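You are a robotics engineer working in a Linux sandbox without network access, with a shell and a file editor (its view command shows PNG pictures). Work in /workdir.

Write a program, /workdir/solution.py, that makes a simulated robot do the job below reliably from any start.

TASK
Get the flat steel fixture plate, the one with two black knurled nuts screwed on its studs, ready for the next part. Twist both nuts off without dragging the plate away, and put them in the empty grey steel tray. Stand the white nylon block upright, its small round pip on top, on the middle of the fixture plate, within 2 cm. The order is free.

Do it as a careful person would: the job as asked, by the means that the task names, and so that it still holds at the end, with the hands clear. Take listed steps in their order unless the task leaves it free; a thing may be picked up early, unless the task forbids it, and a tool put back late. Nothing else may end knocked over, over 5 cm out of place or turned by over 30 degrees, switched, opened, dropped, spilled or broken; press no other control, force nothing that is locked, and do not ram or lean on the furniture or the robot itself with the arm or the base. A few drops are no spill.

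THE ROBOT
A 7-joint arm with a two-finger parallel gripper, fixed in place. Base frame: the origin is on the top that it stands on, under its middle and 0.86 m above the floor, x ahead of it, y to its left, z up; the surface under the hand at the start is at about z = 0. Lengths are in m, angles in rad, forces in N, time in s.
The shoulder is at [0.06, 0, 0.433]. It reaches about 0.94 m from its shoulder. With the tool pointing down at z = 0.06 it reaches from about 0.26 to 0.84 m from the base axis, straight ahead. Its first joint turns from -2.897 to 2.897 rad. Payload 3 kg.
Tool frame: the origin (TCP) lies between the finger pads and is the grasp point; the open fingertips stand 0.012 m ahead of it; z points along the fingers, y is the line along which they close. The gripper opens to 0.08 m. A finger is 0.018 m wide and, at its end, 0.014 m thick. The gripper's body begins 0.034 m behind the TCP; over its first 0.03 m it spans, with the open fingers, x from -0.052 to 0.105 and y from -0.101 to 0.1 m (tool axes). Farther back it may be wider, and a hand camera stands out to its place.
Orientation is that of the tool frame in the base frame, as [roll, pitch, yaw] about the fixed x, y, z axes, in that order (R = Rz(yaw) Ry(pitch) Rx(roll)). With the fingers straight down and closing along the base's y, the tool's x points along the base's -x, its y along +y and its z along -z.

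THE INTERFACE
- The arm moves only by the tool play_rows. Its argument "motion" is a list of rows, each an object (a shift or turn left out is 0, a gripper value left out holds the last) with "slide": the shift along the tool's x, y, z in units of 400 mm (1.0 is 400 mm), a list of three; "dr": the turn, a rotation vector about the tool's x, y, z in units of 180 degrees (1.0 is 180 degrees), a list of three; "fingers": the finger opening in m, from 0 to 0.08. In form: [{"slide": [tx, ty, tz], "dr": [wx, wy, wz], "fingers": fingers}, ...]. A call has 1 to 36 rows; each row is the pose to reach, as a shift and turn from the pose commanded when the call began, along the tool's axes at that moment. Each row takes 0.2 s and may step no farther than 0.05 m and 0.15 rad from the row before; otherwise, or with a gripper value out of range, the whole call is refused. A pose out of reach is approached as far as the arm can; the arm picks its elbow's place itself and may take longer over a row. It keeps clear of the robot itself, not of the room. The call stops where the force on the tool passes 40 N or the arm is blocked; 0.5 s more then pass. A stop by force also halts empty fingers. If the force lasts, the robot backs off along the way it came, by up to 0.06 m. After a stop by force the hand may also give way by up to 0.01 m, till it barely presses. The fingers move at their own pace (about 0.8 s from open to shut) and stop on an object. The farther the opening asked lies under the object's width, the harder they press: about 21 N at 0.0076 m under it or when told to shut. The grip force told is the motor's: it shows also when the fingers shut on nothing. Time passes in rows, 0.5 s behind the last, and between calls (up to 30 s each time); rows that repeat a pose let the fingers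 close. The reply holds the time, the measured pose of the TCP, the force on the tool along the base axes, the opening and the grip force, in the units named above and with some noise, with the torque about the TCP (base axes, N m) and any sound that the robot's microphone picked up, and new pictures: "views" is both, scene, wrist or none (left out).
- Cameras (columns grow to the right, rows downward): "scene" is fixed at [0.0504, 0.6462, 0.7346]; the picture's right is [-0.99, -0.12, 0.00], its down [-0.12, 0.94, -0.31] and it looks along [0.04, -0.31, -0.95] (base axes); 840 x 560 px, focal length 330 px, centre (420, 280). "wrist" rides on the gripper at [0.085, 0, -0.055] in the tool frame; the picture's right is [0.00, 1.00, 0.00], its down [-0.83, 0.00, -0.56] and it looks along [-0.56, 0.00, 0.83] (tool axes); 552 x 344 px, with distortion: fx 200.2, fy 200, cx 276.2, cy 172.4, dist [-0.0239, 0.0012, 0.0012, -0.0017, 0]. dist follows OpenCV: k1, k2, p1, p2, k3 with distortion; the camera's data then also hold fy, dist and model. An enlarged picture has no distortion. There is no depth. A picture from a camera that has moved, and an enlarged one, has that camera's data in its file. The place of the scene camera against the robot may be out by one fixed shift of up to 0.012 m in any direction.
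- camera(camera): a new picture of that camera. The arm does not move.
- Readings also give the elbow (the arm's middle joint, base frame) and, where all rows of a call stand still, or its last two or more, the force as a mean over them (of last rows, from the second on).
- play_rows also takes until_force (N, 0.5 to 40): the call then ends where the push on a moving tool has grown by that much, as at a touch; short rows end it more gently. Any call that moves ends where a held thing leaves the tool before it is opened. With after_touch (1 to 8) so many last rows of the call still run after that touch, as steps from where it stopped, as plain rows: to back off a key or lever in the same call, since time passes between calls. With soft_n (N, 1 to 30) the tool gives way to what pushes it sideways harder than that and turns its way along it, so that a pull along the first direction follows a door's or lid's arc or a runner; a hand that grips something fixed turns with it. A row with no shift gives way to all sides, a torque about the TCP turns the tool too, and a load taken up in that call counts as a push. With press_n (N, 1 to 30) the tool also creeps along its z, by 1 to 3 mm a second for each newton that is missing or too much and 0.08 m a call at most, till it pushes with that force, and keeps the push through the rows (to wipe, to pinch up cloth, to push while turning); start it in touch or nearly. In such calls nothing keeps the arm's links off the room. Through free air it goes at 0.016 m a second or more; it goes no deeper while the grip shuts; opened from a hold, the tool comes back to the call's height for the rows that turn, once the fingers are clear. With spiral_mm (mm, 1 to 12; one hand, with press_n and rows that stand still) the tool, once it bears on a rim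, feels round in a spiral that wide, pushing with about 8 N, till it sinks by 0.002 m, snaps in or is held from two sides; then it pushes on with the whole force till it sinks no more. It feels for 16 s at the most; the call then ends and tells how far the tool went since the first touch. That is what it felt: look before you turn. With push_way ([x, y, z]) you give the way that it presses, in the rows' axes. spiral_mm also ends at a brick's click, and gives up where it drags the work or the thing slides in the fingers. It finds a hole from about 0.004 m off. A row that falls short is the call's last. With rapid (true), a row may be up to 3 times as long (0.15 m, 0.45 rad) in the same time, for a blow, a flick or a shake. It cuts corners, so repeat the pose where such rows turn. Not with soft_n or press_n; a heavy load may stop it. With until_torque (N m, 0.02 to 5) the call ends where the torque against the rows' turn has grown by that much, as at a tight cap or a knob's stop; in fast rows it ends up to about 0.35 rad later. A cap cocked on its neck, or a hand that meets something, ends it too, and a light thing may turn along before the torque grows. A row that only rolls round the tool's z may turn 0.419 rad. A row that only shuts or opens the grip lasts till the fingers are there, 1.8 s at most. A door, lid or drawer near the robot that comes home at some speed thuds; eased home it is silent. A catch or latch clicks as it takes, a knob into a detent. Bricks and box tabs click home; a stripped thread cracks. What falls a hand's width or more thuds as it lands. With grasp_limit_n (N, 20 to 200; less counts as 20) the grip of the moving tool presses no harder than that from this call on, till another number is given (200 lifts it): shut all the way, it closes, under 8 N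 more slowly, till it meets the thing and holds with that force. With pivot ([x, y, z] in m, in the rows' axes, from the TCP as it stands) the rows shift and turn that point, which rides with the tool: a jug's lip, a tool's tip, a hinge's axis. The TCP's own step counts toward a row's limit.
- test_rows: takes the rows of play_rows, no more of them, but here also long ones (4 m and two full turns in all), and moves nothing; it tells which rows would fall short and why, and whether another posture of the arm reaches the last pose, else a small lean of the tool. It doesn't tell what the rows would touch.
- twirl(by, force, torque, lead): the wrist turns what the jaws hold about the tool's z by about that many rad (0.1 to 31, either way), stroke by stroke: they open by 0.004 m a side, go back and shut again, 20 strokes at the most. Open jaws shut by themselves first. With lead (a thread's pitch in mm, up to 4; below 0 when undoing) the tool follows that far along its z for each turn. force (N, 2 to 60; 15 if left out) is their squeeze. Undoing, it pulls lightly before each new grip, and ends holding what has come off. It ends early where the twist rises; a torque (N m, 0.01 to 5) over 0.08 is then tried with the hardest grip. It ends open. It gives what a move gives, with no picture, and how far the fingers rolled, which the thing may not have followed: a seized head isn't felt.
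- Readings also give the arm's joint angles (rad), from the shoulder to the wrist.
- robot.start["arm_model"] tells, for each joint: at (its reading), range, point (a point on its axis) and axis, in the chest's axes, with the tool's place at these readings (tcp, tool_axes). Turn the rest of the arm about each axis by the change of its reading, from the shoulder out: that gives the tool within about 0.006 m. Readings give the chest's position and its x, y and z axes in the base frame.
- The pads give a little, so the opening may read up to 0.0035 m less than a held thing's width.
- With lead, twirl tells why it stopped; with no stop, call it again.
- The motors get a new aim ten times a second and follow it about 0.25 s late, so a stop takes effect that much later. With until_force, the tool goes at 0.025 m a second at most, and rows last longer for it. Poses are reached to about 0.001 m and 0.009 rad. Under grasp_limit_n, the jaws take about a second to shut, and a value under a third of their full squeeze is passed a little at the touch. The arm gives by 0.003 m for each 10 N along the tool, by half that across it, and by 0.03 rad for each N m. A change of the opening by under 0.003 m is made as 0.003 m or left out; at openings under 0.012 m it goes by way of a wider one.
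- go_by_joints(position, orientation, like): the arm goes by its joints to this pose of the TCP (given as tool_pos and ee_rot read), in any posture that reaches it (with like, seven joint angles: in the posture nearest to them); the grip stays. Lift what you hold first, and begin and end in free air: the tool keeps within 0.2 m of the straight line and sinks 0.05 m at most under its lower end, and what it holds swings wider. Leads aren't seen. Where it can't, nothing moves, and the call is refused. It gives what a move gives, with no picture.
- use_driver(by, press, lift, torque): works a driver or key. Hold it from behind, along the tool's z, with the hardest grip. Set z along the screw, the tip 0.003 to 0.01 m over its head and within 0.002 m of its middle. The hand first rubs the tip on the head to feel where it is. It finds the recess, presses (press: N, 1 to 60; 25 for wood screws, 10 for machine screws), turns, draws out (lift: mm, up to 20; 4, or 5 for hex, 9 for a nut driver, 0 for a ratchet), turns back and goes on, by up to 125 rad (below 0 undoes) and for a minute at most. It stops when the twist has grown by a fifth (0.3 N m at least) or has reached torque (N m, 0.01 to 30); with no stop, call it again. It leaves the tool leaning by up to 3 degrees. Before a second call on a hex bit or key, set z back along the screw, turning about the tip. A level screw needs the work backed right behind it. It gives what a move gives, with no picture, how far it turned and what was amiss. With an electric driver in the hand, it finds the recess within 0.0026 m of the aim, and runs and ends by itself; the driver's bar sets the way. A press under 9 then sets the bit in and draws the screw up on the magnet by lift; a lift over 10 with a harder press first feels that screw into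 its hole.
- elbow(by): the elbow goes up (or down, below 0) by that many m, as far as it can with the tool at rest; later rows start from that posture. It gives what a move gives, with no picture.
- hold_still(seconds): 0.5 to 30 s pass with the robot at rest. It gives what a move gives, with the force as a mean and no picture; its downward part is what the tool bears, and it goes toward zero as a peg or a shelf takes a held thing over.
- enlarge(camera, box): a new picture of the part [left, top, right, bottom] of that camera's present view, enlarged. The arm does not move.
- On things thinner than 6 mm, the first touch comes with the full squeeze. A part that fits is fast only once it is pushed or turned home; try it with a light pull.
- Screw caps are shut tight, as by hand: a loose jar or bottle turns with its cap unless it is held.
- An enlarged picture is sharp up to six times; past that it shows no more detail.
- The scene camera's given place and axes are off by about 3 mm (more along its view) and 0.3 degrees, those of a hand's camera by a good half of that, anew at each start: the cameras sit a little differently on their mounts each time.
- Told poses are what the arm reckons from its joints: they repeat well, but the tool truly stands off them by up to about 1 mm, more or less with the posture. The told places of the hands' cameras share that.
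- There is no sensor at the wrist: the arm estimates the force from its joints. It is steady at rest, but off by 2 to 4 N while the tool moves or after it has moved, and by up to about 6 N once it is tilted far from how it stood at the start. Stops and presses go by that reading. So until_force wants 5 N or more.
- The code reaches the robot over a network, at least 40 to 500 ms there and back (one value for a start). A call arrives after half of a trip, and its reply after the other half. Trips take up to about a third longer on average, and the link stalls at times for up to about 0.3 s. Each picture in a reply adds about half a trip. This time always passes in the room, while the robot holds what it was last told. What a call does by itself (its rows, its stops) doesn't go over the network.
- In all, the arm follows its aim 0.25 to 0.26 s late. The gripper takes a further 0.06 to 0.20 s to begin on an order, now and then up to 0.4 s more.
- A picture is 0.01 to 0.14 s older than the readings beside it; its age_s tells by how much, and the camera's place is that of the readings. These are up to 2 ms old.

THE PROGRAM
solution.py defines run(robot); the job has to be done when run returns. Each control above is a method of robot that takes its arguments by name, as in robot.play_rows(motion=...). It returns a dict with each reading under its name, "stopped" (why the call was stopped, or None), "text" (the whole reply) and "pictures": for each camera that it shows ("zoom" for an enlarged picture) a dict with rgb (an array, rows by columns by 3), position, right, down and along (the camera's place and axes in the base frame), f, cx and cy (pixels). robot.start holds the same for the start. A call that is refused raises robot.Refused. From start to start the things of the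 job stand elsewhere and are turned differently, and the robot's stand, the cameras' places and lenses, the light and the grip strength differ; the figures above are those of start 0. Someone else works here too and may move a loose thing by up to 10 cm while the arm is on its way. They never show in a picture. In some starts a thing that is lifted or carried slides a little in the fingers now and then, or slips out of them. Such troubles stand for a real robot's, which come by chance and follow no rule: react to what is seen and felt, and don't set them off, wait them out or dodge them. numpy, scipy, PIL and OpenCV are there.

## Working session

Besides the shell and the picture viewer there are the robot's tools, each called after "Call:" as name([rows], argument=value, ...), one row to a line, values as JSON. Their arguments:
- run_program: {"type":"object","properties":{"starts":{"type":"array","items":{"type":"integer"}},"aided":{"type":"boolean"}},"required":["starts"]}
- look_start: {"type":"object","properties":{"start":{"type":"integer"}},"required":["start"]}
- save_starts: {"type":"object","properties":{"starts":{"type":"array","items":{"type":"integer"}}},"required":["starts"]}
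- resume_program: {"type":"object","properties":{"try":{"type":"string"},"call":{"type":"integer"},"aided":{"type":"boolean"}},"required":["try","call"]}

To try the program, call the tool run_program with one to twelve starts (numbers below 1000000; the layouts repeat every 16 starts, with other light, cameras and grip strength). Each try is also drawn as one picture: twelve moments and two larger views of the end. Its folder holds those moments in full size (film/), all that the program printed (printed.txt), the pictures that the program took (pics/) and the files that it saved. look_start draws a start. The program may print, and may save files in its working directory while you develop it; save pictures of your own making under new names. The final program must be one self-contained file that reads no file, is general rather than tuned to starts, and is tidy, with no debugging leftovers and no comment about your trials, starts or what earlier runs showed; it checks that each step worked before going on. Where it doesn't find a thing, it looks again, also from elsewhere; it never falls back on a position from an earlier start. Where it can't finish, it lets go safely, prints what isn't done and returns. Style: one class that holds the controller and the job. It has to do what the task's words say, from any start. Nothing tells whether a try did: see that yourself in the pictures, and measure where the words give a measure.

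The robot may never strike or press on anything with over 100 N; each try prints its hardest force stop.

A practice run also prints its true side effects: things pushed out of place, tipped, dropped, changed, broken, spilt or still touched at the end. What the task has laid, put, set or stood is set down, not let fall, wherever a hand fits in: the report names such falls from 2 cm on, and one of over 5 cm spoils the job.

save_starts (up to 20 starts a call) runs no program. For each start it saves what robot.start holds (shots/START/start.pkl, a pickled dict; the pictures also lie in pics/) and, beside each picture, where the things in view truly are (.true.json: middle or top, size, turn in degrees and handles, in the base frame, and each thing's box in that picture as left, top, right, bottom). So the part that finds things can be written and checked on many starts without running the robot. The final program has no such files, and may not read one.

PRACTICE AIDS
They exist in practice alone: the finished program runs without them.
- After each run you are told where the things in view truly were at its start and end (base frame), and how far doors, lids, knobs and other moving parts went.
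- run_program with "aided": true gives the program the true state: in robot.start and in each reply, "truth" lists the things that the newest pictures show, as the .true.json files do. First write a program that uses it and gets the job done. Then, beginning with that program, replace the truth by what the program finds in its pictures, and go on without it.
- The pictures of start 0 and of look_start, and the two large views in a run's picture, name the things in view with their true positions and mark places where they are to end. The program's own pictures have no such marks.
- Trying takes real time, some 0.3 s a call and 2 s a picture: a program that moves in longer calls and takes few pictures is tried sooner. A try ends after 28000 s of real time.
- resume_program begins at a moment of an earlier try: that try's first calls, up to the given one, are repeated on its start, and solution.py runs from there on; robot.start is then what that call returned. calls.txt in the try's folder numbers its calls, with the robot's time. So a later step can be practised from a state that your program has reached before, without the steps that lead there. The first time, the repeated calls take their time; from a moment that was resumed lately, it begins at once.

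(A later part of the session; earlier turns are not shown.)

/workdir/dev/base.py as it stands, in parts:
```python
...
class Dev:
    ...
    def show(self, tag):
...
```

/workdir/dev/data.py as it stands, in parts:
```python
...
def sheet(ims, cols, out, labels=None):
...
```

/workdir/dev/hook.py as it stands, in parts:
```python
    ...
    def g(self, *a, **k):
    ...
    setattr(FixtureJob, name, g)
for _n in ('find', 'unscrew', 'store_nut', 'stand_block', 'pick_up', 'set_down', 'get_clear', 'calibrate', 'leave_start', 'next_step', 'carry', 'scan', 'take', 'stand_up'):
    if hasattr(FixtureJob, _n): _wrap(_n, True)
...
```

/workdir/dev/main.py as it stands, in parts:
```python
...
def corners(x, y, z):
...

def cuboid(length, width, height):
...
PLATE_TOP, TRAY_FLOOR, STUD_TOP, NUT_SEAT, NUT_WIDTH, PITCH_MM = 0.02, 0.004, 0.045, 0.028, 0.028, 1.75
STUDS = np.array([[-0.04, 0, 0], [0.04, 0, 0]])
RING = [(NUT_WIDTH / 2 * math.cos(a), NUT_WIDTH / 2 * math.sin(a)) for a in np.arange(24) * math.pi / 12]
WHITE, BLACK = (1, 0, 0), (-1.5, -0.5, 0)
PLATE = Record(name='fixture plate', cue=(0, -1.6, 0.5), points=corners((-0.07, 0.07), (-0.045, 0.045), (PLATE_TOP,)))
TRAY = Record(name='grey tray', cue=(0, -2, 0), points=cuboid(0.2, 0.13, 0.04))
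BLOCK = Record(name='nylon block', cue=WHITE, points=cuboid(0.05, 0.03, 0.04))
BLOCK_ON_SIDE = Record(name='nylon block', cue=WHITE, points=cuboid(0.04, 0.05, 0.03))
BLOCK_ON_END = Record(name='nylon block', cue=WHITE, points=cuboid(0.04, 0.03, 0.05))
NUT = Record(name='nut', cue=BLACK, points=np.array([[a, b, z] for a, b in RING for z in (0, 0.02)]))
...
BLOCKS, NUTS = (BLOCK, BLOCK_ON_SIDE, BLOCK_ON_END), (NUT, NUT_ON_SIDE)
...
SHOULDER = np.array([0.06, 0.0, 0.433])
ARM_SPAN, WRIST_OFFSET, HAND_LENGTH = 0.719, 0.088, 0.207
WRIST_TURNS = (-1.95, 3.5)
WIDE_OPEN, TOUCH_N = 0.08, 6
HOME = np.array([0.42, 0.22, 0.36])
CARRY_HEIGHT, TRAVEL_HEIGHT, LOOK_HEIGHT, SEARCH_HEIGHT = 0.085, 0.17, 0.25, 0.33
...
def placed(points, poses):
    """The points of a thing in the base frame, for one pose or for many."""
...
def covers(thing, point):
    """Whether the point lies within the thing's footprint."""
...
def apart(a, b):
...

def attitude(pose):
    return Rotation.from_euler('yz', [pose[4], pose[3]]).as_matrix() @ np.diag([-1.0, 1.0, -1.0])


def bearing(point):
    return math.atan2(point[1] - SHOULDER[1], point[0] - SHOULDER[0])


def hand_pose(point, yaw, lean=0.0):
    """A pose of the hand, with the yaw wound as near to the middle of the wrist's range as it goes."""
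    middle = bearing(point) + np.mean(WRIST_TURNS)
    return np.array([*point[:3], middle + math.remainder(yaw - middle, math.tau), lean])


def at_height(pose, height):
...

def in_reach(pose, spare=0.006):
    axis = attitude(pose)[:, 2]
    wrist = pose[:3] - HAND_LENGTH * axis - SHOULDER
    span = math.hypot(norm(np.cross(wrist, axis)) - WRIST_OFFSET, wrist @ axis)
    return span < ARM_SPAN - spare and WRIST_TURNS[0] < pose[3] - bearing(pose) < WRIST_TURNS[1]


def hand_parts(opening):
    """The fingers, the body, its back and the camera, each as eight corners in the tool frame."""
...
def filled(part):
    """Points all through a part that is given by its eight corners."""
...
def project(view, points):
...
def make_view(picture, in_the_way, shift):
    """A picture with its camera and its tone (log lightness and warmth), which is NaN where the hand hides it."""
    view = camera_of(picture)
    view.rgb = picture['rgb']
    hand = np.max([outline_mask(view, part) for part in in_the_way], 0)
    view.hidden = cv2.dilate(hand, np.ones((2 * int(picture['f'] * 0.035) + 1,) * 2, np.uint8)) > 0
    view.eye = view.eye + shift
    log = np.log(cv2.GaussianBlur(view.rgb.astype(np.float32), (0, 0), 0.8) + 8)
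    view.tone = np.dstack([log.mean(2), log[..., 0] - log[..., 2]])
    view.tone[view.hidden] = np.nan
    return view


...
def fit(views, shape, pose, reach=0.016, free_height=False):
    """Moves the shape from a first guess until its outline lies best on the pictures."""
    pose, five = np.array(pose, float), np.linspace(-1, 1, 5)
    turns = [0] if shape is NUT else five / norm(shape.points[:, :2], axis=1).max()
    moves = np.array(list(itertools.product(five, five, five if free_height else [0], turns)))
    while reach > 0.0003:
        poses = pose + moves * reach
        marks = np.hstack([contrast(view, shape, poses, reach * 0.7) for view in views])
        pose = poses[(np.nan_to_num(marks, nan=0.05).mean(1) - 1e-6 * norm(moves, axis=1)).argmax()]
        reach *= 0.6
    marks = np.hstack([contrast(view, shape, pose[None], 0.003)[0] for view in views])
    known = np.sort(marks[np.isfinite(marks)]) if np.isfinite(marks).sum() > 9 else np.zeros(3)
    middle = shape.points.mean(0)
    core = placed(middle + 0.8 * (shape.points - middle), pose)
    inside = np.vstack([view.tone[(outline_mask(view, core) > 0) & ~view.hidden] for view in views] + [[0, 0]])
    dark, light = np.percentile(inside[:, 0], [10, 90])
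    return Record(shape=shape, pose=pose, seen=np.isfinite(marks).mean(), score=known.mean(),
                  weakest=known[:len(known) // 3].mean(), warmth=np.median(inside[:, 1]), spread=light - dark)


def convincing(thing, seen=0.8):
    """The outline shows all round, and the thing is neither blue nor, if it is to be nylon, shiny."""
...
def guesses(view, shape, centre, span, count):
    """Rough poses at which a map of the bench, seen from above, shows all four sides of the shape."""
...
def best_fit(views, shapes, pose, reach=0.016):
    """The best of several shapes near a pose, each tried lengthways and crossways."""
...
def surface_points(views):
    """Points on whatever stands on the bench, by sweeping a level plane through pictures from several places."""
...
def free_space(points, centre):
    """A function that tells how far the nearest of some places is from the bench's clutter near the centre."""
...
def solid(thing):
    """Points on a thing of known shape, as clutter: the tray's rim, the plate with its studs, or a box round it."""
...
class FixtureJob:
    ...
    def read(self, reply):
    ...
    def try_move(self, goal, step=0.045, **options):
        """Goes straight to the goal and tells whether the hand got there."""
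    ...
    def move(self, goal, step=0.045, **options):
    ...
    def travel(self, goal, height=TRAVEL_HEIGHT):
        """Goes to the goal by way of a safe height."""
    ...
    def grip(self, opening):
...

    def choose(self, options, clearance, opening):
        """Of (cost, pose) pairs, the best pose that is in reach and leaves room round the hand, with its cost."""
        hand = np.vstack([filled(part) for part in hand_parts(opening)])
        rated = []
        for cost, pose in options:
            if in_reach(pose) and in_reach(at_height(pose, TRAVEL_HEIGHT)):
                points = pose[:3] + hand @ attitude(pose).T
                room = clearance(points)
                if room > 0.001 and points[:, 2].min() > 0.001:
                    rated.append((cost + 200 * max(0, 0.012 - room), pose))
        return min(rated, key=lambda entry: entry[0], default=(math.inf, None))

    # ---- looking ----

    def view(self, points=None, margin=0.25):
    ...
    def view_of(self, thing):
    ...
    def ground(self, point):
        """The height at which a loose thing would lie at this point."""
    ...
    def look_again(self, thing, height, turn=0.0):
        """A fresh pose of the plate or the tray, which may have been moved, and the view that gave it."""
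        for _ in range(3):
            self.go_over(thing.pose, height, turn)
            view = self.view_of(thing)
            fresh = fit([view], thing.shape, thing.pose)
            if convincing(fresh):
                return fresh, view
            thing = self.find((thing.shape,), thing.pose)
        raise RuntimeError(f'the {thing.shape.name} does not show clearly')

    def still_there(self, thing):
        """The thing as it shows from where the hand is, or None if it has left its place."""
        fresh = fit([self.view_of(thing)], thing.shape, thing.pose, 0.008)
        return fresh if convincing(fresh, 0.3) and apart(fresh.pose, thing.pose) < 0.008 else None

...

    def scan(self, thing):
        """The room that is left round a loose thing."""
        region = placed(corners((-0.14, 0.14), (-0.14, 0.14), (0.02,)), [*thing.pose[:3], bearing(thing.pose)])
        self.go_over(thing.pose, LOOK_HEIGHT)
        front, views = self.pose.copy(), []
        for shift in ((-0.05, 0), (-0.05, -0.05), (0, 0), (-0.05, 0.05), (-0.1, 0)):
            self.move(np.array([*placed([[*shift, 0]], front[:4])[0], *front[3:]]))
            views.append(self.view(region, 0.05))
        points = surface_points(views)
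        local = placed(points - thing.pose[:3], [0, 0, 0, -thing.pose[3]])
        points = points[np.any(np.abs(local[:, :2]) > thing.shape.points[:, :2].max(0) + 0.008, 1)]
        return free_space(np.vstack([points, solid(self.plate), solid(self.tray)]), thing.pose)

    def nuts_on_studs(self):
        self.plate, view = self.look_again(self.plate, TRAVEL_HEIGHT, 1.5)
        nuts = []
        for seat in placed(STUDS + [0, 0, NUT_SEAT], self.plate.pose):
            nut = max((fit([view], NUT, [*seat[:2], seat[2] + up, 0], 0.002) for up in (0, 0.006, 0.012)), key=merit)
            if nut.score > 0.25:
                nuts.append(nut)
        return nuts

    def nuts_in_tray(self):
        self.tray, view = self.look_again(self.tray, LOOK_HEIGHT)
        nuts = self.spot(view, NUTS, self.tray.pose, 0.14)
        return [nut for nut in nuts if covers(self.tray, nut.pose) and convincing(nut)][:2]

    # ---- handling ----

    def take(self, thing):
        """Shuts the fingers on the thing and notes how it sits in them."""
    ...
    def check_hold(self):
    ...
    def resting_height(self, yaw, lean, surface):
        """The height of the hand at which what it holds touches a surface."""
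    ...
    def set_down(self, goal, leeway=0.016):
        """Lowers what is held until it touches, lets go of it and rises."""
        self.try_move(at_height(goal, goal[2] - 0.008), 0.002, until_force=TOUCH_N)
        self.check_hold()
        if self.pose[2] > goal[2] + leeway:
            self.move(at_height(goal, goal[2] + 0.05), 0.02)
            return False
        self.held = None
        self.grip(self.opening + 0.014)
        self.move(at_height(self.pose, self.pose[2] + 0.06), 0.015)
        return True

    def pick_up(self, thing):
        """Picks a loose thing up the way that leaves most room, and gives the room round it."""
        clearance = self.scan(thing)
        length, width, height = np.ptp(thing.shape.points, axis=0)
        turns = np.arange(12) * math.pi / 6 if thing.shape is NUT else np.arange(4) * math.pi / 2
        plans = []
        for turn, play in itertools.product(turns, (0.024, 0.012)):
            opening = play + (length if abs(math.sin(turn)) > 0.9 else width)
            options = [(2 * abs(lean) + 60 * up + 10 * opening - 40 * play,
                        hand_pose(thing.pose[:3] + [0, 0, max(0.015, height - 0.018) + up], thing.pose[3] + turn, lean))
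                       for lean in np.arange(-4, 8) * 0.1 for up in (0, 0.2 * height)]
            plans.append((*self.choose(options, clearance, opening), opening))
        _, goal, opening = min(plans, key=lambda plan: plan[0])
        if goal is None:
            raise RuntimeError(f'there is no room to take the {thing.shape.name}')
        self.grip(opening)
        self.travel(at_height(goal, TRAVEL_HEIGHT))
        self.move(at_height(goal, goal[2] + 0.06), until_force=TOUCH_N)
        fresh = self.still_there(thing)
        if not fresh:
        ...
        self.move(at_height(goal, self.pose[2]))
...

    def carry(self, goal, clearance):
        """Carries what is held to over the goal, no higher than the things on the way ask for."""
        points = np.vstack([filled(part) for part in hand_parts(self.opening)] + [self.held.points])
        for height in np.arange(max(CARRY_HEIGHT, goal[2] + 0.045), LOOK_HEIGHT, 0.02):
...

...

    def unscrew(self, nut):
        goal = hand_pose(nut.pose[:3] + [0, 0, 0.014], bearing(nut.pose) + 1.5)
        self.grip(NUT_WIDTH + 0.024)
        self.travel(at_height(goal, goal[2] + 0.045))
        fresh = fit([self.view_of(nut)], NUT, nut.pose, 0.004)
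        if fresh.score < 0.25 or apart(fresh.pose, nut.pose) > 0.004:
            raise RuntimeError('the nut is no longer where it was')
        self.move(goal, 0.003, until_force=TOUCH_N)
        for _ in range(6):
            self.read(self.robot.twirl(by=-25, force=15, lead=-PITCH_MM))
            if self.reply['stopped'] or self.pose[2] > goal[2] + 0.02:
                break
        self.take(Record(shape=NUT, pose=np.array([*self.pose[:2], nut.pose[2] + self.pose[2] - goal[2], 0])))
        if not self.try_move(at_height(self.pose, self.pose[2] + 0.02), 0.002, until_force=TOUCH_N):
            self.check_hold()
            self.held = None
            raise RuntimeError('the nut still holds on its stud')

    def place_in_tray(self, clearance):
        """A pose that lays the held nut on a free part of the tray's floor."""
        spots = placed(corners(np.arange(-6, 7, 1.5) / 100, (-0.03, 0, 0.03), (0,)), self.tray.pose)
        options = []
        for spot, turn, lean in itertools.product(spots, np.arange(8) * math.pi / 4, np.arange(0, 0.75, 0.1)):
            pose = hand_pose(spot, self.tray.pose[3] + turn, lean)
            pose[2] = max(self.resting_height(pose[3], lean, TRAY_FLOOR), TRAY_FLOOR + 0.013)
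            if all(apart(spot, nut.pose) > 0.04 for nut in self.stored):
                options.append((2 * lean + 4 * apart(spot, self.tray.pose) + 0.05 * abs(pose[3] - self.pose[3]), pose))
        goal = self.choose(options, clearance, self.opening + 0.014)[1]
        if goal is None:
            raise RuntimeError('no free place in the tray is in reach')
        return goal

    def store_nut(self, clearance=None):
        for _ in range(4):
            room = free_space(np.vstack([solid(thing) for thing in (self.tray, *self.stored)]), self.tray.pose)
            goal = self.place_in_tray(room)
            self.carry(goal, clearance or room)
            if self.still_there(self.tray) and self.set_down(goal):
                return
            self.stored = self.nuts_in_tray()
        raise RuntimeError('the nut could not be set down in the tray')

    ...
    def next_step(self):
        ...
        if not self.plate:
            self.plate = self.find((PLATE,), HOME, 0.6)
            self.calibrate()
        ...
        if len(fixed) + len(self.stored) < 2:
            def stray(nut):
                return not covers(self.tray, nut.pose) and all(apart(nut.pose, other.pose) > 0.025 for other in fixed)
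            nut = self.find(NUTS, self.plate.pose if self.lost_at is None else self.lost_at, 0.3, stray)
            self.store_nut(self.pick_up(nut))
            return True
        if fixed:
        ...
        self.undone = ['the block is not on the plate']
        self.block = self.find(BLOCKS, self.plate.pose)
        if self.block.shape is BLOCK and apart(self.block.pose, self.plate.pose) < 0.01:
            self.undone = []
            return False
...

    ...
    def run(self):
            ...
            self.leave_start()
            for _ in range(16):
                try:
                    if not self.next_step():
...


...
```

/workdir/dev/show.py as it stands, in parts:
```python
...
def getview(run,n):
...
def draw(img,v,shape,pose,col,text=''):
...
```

```bash
cd /workdir/dev && cat > t1.py <<'E'
from show import *
import math
run='012_start7'; T=np.array([.49,.718,0,math.pi/4]); ims=[]
for n in (21,24,25):
    v=getview(run,n); c=m.project(v,T[:3]+[0,0,.02]); h=int(v.lens[0,0]/np.linalg.norm(T[:3]-v.eye)*.055)
    k=500/(2*h); M=np.array([[k,0,250-k*c[0]],[0,k,250-k*c[1]],[0,0,1]])
    img=cv2.warpAffine(v.rgb,M[:2],(500,500),flags=cv2.INTER_CUBIC); v.lens=M@v.lens
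    draw(img,v,m.BLOCK,T,(255,0,0)); ims.append(img)
sheet(ims,3,'../view/a.png')
E
python t1.py
```

```text
(no output)
```

View /workdir/view/a.png

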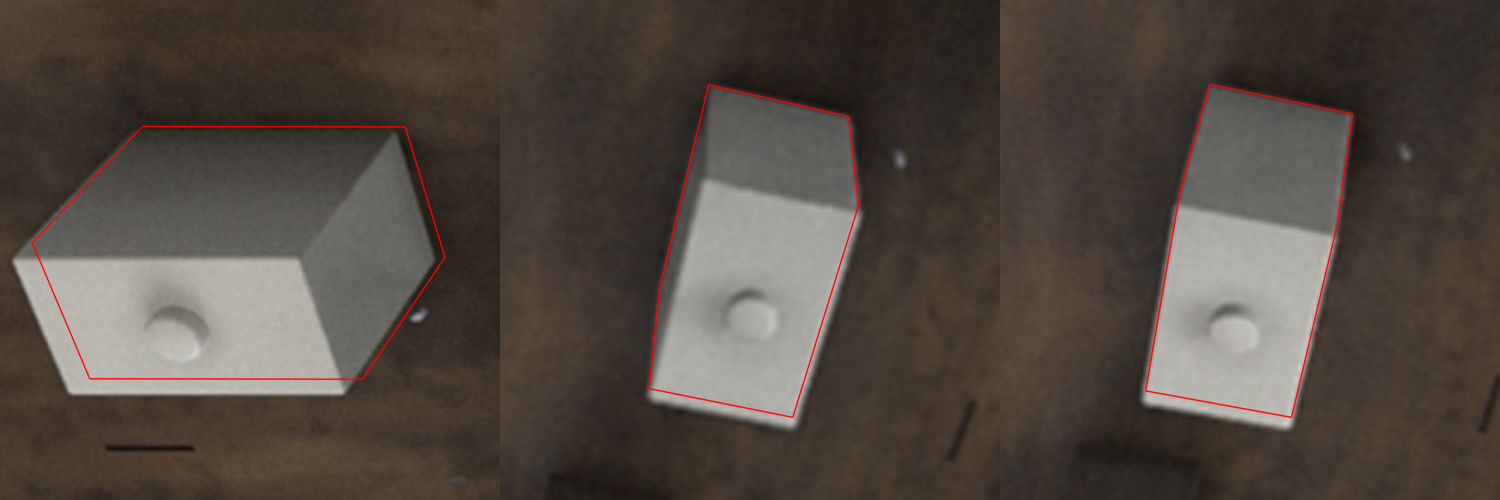

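```bash
cd /workdir && python - <<'E'
import re
s=open('dev/main.py').read()
def rep(a,b,n=1):
    global s
    assert s.count(a)>=1,a
    s=s.replace(a,b) if n==0 else s.replace(a,b,n)
def method(name,new):
    global s
    m=re.search(r'^    def '+name+r'\(.*?(?=^    def |^    # ---- |^def )',s,re.S|re.M); assert m,name
    s=s[:m.start()]+new.lstrip('\n')+('\n' if new.strip() else '')+s[m.end():]
def func(name,new):
    global s
    m=re.search(r'^def '+name+r'\(.*?(?=^def |^class )',s,re.S|re.M); assert m,name
    s=s[:m.start()]+new.lstrip('\n')+('\n\n' if new.strip() else '')+s[m.end():]
rep("cuboid(0.05, 0.03, 0.04))","cuboid(0.05, 0.03, 0.044))")
rep("cuboid(0.04, 0.05, 0.03)","cuboid(0.044, 0.05, 0.03)")
rep("cuboid(0.04, 0.03, 0.05)","cuboid(0.044, 0.03, 0.05)")
rep("WHITE, BLACK = (1, 0, 0), (-1.5, -0.5, 0)","WHITE, BLACK = (1, -0.5, 0), (-1.5, -0.5, 0)")
rep("picture['f'] * 0.035","picture['f'] * 0.025")
rep("- 1e-6 * norm(moves, axis=1)).argmax()]","- 0.002 * norm(moves, axis=1)).argmax()]")
func('attitude','''
def attitude(pose):
    cos, sin, cos_lean, sin_lean = math.cos(pose[3]), math.sin(pose[3]), math.cos(pose[4]), math.sin(pose[4])
    return np.array([[-cos * cos_lean, -sin, -cos * sin_lean],
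                     [-sin * cos_lean, cos, -sin * sin_lean],
                     [sin_lean, 0, -cos_lean]])
''')
func('in_reach','''
def in_reach(pose, spare=0.005):
    axis = attitude(pose)[:, 2]
    wrist = pose[:3] - HAND_LENGTH * axis - SHOULDER
    along = wrist @ axis
    span = math.hypot(norm(wrist - along * axis) - WRIST_OFFSET, along)
    return span < ARM_SPAN - spare and WRIST_TURNS[0] < pose[3] - bearing(pose) < WRIST_TURNS[1]
''')
rep("bearing(point) + np.mean(WRIST_TURNS)","bearing(point) + sum(WRIST_TURNS) / 2")
method('choose','''
    def choose(self, options, clearance, opening):
        """Of (cost, pose) pairs, the best one that is in reach and leaves room round the hand."""
        hand = np.vstack([filled(part) for part in hand_parts(opening)])
        best = (math.inf, None)
        for cost, pose in sorted(options, key=lambda option: option[0]):
            if cost < best[0] and in_reach(pose) and in_reach(at_height(pose, TRAVEL_HEIGHT)):
                points = pose[:3] + hand @ attitude(pose).T
                room = clearance(points)
                cost += 200 * max(0, 0.01 - room)
                if room > 0.001 and points[:, 2].min() > 0.001 and cost < best[0]:
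                    best = (cost, pose)
        return best
''')
method('go_over','''
    def go_over(self, point, height, turn=0.0, back=0.0):
        """Takes the hand over a point or a little short of it, as near as is easy to reach."""
        pose = hand_pose([*point[:2], height], bearing(point) + turn)
        pose[:3] = placed([[-back, 0, 0]], pose[:4])[0]
        while norm(pose[:3] - SHOULDER) > 0.5 and not in_reach(pose, 0.03):
            pose[:2] += 0.02 * (SHOULDER - pose[:3])[:2]
        self.travel(pose, min(height, TRAVEL_HEIGHT))

    def survey(self, point, span):
        """Enlarged views of a patch of the bench from three sides."""
        patch = placed([[*(np.array(spoke) * 2 * span / NUT_WIDTH), 0] for spoke in RING], [*point[:2], 0, 0])
        turns, views = (-1.3, 0.8, 2.9), []
        for turn in turns if self.pose[3] - bearing(self.pose) < turns[1] else turns[::-1]:
            self.go_over(point, 0.2, turn, 0.05)
            views.append(self.view(patch, 0))
        return views
''')
method('spot','''
    def spot(self, views, shapes, centre, span):
        """Things of these shapes that the views seem to show, the likeliest first."""
        loose, tried, things = len(shapes) > 1, [], []
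        for view, foot in itertools.product(views, (0.0, PLATE_TOP) if loose else (0.0,)):
            for pose in guesses(view, shapes[0], [*centre[:2], foot], span, 14 if loose else 5):
                pose[2] = self.ground(pose) if loose else 0
                if abs(pose[2] - foot) < 0.01 and all(apart(pose, other) > 0.008 for other in tried):
                    tried.append(pose)
                    things.append(best_fit(views, shapes, pose))
        distinct = []
        for thing in sorted(things, key=merit, reverse=True):
            if thing.seen > 0.6 and thing.score > 0.15 and all(apart(thing.pose, t.pose) > 0.022 for t in distinct):
                distinct.append(thing)
        return distinct
''')
method('find','''
    def find(self, shapes, near):
        """Looks all round from over a likely place, then from elsewhere, and enlarges what might be the thing."""
        for place in (near, HOME, (near[:3] + HOME) / 2 + [0.08, -0.08, 0]):
            for turn in (0, 1.5, 3.1, -1.5):
                self.go_over(place, SEARCH_HEIGHT, turn)
                likely = [thing for thing in self.spot([self.view()], shapes, place, 0.6) if thing.weakest > 0.04]
                for thing in likely[:3]:
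                    thing = best_fit([self.view_of(thing)], shapes, thing.pose, 0.01)
                    if convincing(thing, 0.95):
                        return thing
        raise RuntimeError(f'the {shapes[0].name} was not found')

    def find_stray_nut(self, known):
        """Searches outwards from where a nut was last held."""
        centre = self.plate.pose if self.lost_at is None else self.lost_at
        ring = [(0.17 * math.cos(angle), 0.17 * math.sin(angle), 0) for angle in np.arange(6) * math.pi / 3]
        for point in placed([(0, 0, 0), *ring], [*centre[:2], 0, bearing(centre)]):
            for nut in self.spot(self.survey(point, 0.13), NUTS, point, 0.14):
                if convincing(nut, 0.6) and all(apart(nut.pose, other.pose) > 0.022 for other in known):
                    return nut
        raise RuntimeError('a nut that was lost was not found')
''')
rep("if convincing(fresh):","if convincing(fresh, 0.6):")
rep("convincing(fresh, 0.3) and","convincing(fresh, 0.2) and")
method('scan','''
    def scan(self, thing):
        """A closer fit of a loose thing, and the room that is left round it."""
        patch = placed(corners((-0.14, 0.14), (-0.14, 0.14), (0.02,)), [*thing.pose[:3], bearing(thing.pose)])
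        self.go_over(thing.pose, LOOK_HEIGHT)
        front, views = self.pose.copy(), []
        for shift in ((-0.05, 0), (-0.05, -0.05), (0, 0), (-0.05, 0.05), (-0.1, 0)):
            self.move(np.array([*placed([[*shift, 0]], front[:4])[0], *front[3:]]))
            views.append(self.view(patch, 0.05))
        thing = fit(views, thing.shape, thing.pose, 0.006)
        points = surface_points(views)
        local = placed(points - thing.pose[:3], [0, 0, 0, -thing.pose[3]])
        points = points[np.any(np.abs(local[:, :2]) > thing.shape.points[:, :2].max(0) + 0.008, 1)]
        return thing, free_space(np.vstack([points, solid(self.plate), solid(self.tray)]), thing.pose)
''')
method('nuts_on_studs','''
    def nuts_on_studs(self):
        across = math.remainder(self.plate.pose[3] - bearing(self.plate.pose), math.pi) + math.pi / 2
        self.plate, view = self.look_again(self.plate, TRAVEL_HEIGHT, across)
        seats = placed(STUDS + [0, 0, NUT_SEAT], self.plate.pose)
        return [Record(shape=NUT, pose=np.append(seat, 0), stud=stud) for stud, seat in zip(STUDS, seats)
                if fit([view], NUT, [*seat, 0], 0.004).score > 0.35]
''')
method('nuts_in_tray','''
    def nuts_in_tray(self):
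        self.tray, _ = self.look_again(self.tray, LOOK_HEIGHT)
        if not self.stored and self.lost_at is None:
            return []
        nuts = self.spot(self.survey(self.tray.pose, 0.11), NUTS, self.tray.pose, 0.12)
        return self.stored
''')
rep("        clearance = self.scan(thing)\n","        thing, clearance = self.scan(thing)\n")
rep('''            options = [(2 * abs(lean) + 60 * up + 10 * opening - 40 * play,
                        hand_pose(thing.pose[:3] + [0, 0, max(0.015, height - 0.018) + up], thing.pose[3] + turn, lean))
                       for lean in np.arange(-4, 8) * 0.1 for up in (0, 0.2 * height)]
''','''            options = []
            for lean, up, aside in itertools.product(np.arange(-4, 9) / 10, (0, 0.18 * height), (0, -0.2, 0.2)):
                pose = thing.pose + [0, 0, max(0.015, height - 0.02) + up, turn]
                pose = hand_pose(placed([[aside * (length + width + play - opening), 0, 0]], pose)[0], pose[3], lean)
                options.append((2 * abs(lean) + 60 * up + 3 * abs(aside) + 10 * opening - 40 * play, pose))
''')
method('unscrew','''
    def unscrew(self, nut):
        """Twists a nut off its stud and lifts it clear."""
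        goal = hand_pose(nut.pose[:3] + [0, 0, NUT_GRIP], self.pose[3])
        self.grip(NUT_WIDTH + 0.024)
        self.travel(at_height(goal, goal[2] + 0.045))
        plate = self.still_there(self.plate)
        if not plate:
            raise RuntimeError('the plate is no longer where it was')
        goal[:2] = placed([nut.stud], plate.pose)[0, :2]
        self.move(goal, 0.003, until_force=TOUCH_N)
        for _ in range(6):
            self.read(self.robot.twirl(by=-25, force=25, lead=-PITCH_MM))
            if self.reply['stopped'] or self.pose[2] > goal[2] + 0.02:
                break
        self.take(Record(shape=NUT, pose=np.append(self.pose[:3] - [0, 0, NUT_GRIP], 0)))
        if not self.try_move(at_height(self.pose, self.pose[2] + 0.02), 0.002, until_force=TOUCH_N):
            self.check_hold()
            self.held = None
            raise RuntimeError('the nut still holds on its stud')
''')
rep("WIDE_OPEN, TOUCH_N = 0.08, 6","WIDE_OPEN, RELEASE, NUT_GRIP, TOUCH_N = 0.08, 0.01, 0.014, 6")
rep("self.opening + 0.014","self.opening + RELEASE",0)
method('place_in_tray','''
    def place_in_tray(self, clearance):
        """A pose that lays the held nut in the tray: near and to one side, which leaves room for the other."""
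        spots = corners(np.linspace(-0.072, 0.072, 19), np.linspace(-0.032, 0.032, 9), (0,))
        turns = np.array([0, -0.4, 0.4, -0.8, 0.8, -math.pi]) + math.pi
        along = self.tray.pose[3] - math.pi * round((self.tray.pose[3] - bearing(self.tray.pose)) / math.pi)
        options = []
        for yaw, lean in itertools.product(along + turns, np.arange(8) / 10):
            height = max(self.resting_height(yaw, lean, TRAY_FLOOR), TRAY_FLOOR + 0.014 + 0.004 * lean)
            for local, spot in zip(spots, placed(spots, self.tray.pose)):
                if all(apart(spot, nut.pose) > 0.036 for nut in self.stored):
                    cost = 2 * lean + 0.1 * abs(yaw - along - math.pi) + 4 * apart(spot, SHOULDER) + 3 * local[1]
                    options += [(cost + 200 * up, hand_pose([*spot[:2], height + up], yaw, lean)) for up in (0, 0.008)]
        goal = self.choose(options, clearance, self.opening + RELEASE)[1]
        if goal is None:
            raise RuntimeError('no free place in the tray is in reach')
        return goal
''')
rep('''            if self.still_there(self.tray) and self.set_down(goal):
                return
''','''            if self.still_there(self.tray) and self.set_down(goal):
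                self.stored.append(Record(shape=NUT, pose=np.array([*goal[:2], TRAY_FLOOR, 0])))
                return
''')
rep('''            def stray(nut):
                return not covers(self.tray, nut.pose) and all(apart(nut.pose, other.pose) > 0.025 for other in fixed)
            nut = self.find(NUTS, self.plate.pose if self.lost_at is None else self.lost_at, 0.3, stray)
            self.store_nut(self.pick_up(nut))
''','''            self.store_nut(self.pick_up(self.find_stray_nut(fixed + self.stored)))
''')
rep("self.find((PLATE,), HOME, 0.6)","self.find((PLATE,), HOME)")
rep('''        self.block = self.find(BLOCKS, self.plate.pose)
''','''        self.block = self.find(BLOCKS, self.plate.pose)
        self.block = best_fit(self.survey(self.block.pose, 0.07), BLOCKS, self.block.pose)
''')
rep('''            for _ in range(16):
''','''            for _ in range(7):
''')
open('dev/main.py','w').write(s)
E
cat > dev/edit.py <<'E'
"""helpers for editing main.py: from edit import *; rep/method/func; save()"""
import re
s=open('/workdir/dev/main.py').read()
def rep(a,b,n=1):
    global s
    assert s.count(a)>=1,a
    s=s.replace(a,b) if n==0 else s.replace(a,b,n)
def method(name,new):
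    global s
    m=re.search(r'^    def '+name+r'\(.*?(?=^    def |^    # ---- |^\ndef )',s,re.S|re.M); assert m,name
    s=s[:m.start()]+new.lstrip('\n')+('\n' if new.strip() else '')+s[m.end():]
def func(name,new):
    global s
    m=re.search(r'^def '+name+r'\(.*?(?=^def |^class )',s,re.S|re.M); assert m,name
    s=s[:m.start()]+new.lstrip('\n')+('\n\n' if new.strip() else '')+s[m.end():]
def save():
    open('/workdir/dev/main.py','w').write(s)
    open('/workdir/solution.py','w').write(s+open('/workdir/dev/hook.py').read())
E
sed -i "s/'stand_up')/'stand_up', 'find_stray_nut', 'survey')/" dev/hook.py
cd dev && cat > t1.py <<'E'
import main as m, numpy as np, math, time
from main import Record
j=m.FixtureJob.__new__(m.FixtureJob); j.opening=.0275
for u in (.82,.87,.92,.94):
    j.tray=Record(shape=m.TRAY,pose=np.array([u*.7071,u*.7071,0,math.pi/4])); j.stored=[]
    j.pose=np.array([.4,.4,.08,4.5,0]); j.held=Record(points=m.NUT.points*[1,1,-1]+[0,0,.014])
    for k in range(2):
        t=time.time(); room=m.free_space(np.vstack([m.solid(x) for x in (j.tray,*j.stored)]),j.tray.pose)
        try: g=j.place_in_tray(room)
        except RuntimeError as e: print(e); break
        hand=np.vstack([m.filled(p) for p in m.hand_parts(.0375)])
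        print(u,np.round(m.placed([g[:3]-j.tray.pose[:3]],[0,0,0,-math.pi/4])[0],4),np.round(g[3:],2),round(room(g[:3]+hand@m.attitude(g).T),4),round(time.time()-t,1))
        j.stored.append(Record(shape=m.NUT,pose=np.array([*g[:2],.004,0])))
E
python t1.py
```

```text
0.82 [-0.072 -0.008  0.018] [3.93 0.  ] 0.0116 0.5
0.82 [-0.032 -0.008  0.018] [3.93 0.  ] 0.0116 0.4
0.87 [-0.072 -0.008  0.018] [3.93 0.  ] 0.0116 0.4
0.87 [-0.032  -0.008   0.0205] [3.93 0.2 ] 0.0113 0.4
0.92 [-0.064  -0.008   0.0215] [3.93 0.3 ] 0.0097 0.4
0.92 [-0.04    0.024   0.0315] [4.33 0.6 ] 0.0034 0.8
0.94 [-0.072  -0.008   0.0223] [3.93 0.4 ] 0.0068 0.6
no free place in the tray is in reach
```

```bash
cd /workdir/dev && cat > t1.py <<'E'
import main as m, numpy as np, math, time
from main import Record
j=m.FixtureJob.__new__(m.FixtureJob); j.opening=.0275
u=.92
j.tray=Record(shape=m.TRAY,pose=np.array([u*.7071,u*.7071,0,math.pi/4]))
j.pose=np.array([.4,.4,.08,4.5,0]); j.held=Record(points=m.NUT.points*[1,1,-1]+[0,0,.014])
hand=np.vstack([m.filled(p) for p in m.hand_parts(.0375)])
for first in ((-.076,0),(-.076,-.012),(-.076,-.02),(-.076,.012),(-.076,.02),(-.045,-.016),(-.04,-.016),(-.04,0),(-.045,-.024),(-.036,-.008)):
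    j.stored=[Record(shape=m.NUT,pose=np.append(m.placed([[*first,.004]],j.tray.pose)[0],0))]
    room=m.free_space(np.vstack([m.solid(x) for x in (j.tray,*j.stored)]),j.tray.pose)
    try: g=j.place_in_tray(room)
    except RuntimeError as e: print(first,e); continue
    print(first,np.round(m.placed([g[:3]-j.tray.pose[:3]],[0,0,0,-math.pi/4])[0],4),np.round(g[3:],2),round(room(g[:3]+hand@m.attitude(g).T),4))
room=m.free_space(m.solid(j.tray),j.tray.pose)
for x in (-.08,-.072,-.064,-.056,-.048,-.04,-.032):
  out=[]
  for lean in (.2,.3,.4,.5,.6,.7):
    g=m.hand_pose(m.placed([[x,-.012,j.resting_height(0,lean,.004)]],j.tray.pose)[0],math.pi*1.25,lean)
    P=g[:3]+hand@m.attitude(g).T
    out.append(f"{'R' if m.in_reach(g) else '-'}{room(P):.4f}")
  print(x,*out)
E
python t1.py
```

```text
(-0.076, 0) [-0.04  -0.008  0.031] [3.93 0.5 ] 0.012
(-0.076, -0.012) [-0.048  0.016  0.023] [4.33 0.5 ] 0.0035
(-0.076, -0.02) [-0.056   0.016   0.0223] [4.33 0.4 ] 0.0037
(-0.076, 0.012) [-0.048 -0.016  0.023] [3.53 0.5 ] 0.0035
(-0.076, 0.02) [-0.056  -0.016   0.0223] [3.53 0.4 ] 0.0037
(-0.045, -0.016) [-0.064   0.016   0.0317] [3.53 0.7 ] 0.0018
(-0.04, -0.016) [-0.064   0.016   0.0303] [3.53 0.4 ] 0.0032
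(-0.04, 0) no free place in the tray is in reach
(-0.045, -0.024) [-0.064   0.016   0.0303] [3.53 0.4 ] 0.0014
(-0.036, -0.008) [-0.072  -0.      0.0215] [3.93 0.3 ] 0.0092
-0.08 R0.0033 R0.0015 R0.0000 R0.0000 R0.0000 R0.0000
-0.072 -0.0082 R0.0087 R0.0066 R0.0045 R0.0022 R0.0000
-0.064 -0.0078 R0.0078 R0.0077 R0.0052 R0.0024 R0.0000
-0.056 -0.0076 -0.0077 R0.0076 R0.0053 R0.0024 R0.0000
-0.048 -0.0077 -0.0077 -0.0074 R0.0052 R0.0025 R0.0001
-0.04 -0.0077 -0.0076 -0.0074 -0.0052 R0.0024 R0.0000
-0.032 -0.0082 -0.0085 -0.0074 -0.0030 -0.0000 -0.0000
```

```bash
cd /workdir/dev && python - <<'E'
from edit import *
rep('''        hand = np.vstack([filled(part) for part in hand_parts(opening)])
        best''','''        hand = self.hand_points(opening)
        best''')
rep('''    def choose(self''','''    def hand_points(self, opening):
        """Points all through the hand and on what it holds, in the tool frame."""
        return np.vstack([filled(part) for part in hand_parts(opening)] + ([self.held.points] if self.held else []))

    def choose(self''')
rep("np.vstack([filled(part) for part in hand_parts(self.opening)] + [self.held.points])","self.hand_points(self.opening)")
rep("np.linspace(-0.072, 0.072, 19), np.linspace(-0.032, 0.032, 9)","np.linspace(-0.076, 0.076, 39), np.linspace(-0.032, 0.032, 9)")
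rep("> 0.036 for nut in self.stored","> 0.033 for nut in self.stored")
rep("4 * apart(spot, SHOULDER) + 3 * local[1]","25 * apart(spot, SHOULDER) + 3 * abs(local[1])")
rep("near and to one side, which leaves room for the other","at the near end, so that the other can be reached too")
rep("cost + 200 * up","cost + 120 * up")
save()
E
cat > t1.py <<'E'
import main as m, numpy as np, math, time
from main import Record
j=m.FixtureJob.__new__(m.FixtureJob); j.opening=.0275
for u,a in ((.67,0),(.82,.7854),(.87,.7854),(.92,.7854),(.93,.7854)):
    j.tray=Record(shape=m.TRAY,pose=np.array([u*math.cos(a),u*math.sin(a),0,a])); j.stored=[]
    j.pose=np.array([.4,.4,.08,4.5,0]); j.held=Record(points=m.NUT.points*[1,1,-1]+[0,0,.014])
    for k in range(2):
        t=time.time(); room=m.free_space(np.vstack([m.solid(x) for x in (j.tray,*j.stored)]),j.tray.pose)
        try: g=j.place_in_tray(room)
        except RuntimeError as e: print(e); break
        hand=j.hand_points(.0375)
        print(u,np.round(m.placed([g[:3]-j.tray.pose[:3]],[0,0,0,-a])[0],4),np.round(g[3:],2),round(room(g[:3]+hand@m.attitude(g).T),4),round(time.time()-t,1))
        j.stored.append(Record(shape=m.NUT,pose=np.array([*g[:2],.004,0])))
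E
python t1.py
```

```text
0.67 [-0.072  0.     0.018] [3.14 0.  ] 0.013 0.5
0.67 [-0.032  0.     0.018] [3.14 0.  ] 0.011 0.5
0.82 [-0.072 -0.     0.018] [3.93 0.  ] 0.0117 0.4
0.82 [-0.028 -0.008  0.018] [3.93 0.  ] 0.0104 0.6
0.87 [-0.072 -0.     0.018] [3.93 0.  ] 0.0117 0.3
0.87 [-0.028  -0.008   0.0205] [3.93 0.2 ] 0.0095 0.7
0.92 [-0.068  -0.      0.0215] [3.93 0.3 ] 0.0098 0.4
0.92 [-0.032  -0.016   0.0315] [3.93 0.6 ] 0.005 0.7
0.93 [-0.072  -0.      0.0215] [3.93 0.3 ] 0.0092 0.3
0.93 [-0.04   -0.016   0.0317] [3.93 0.7 ] 0.0043 0.7
```

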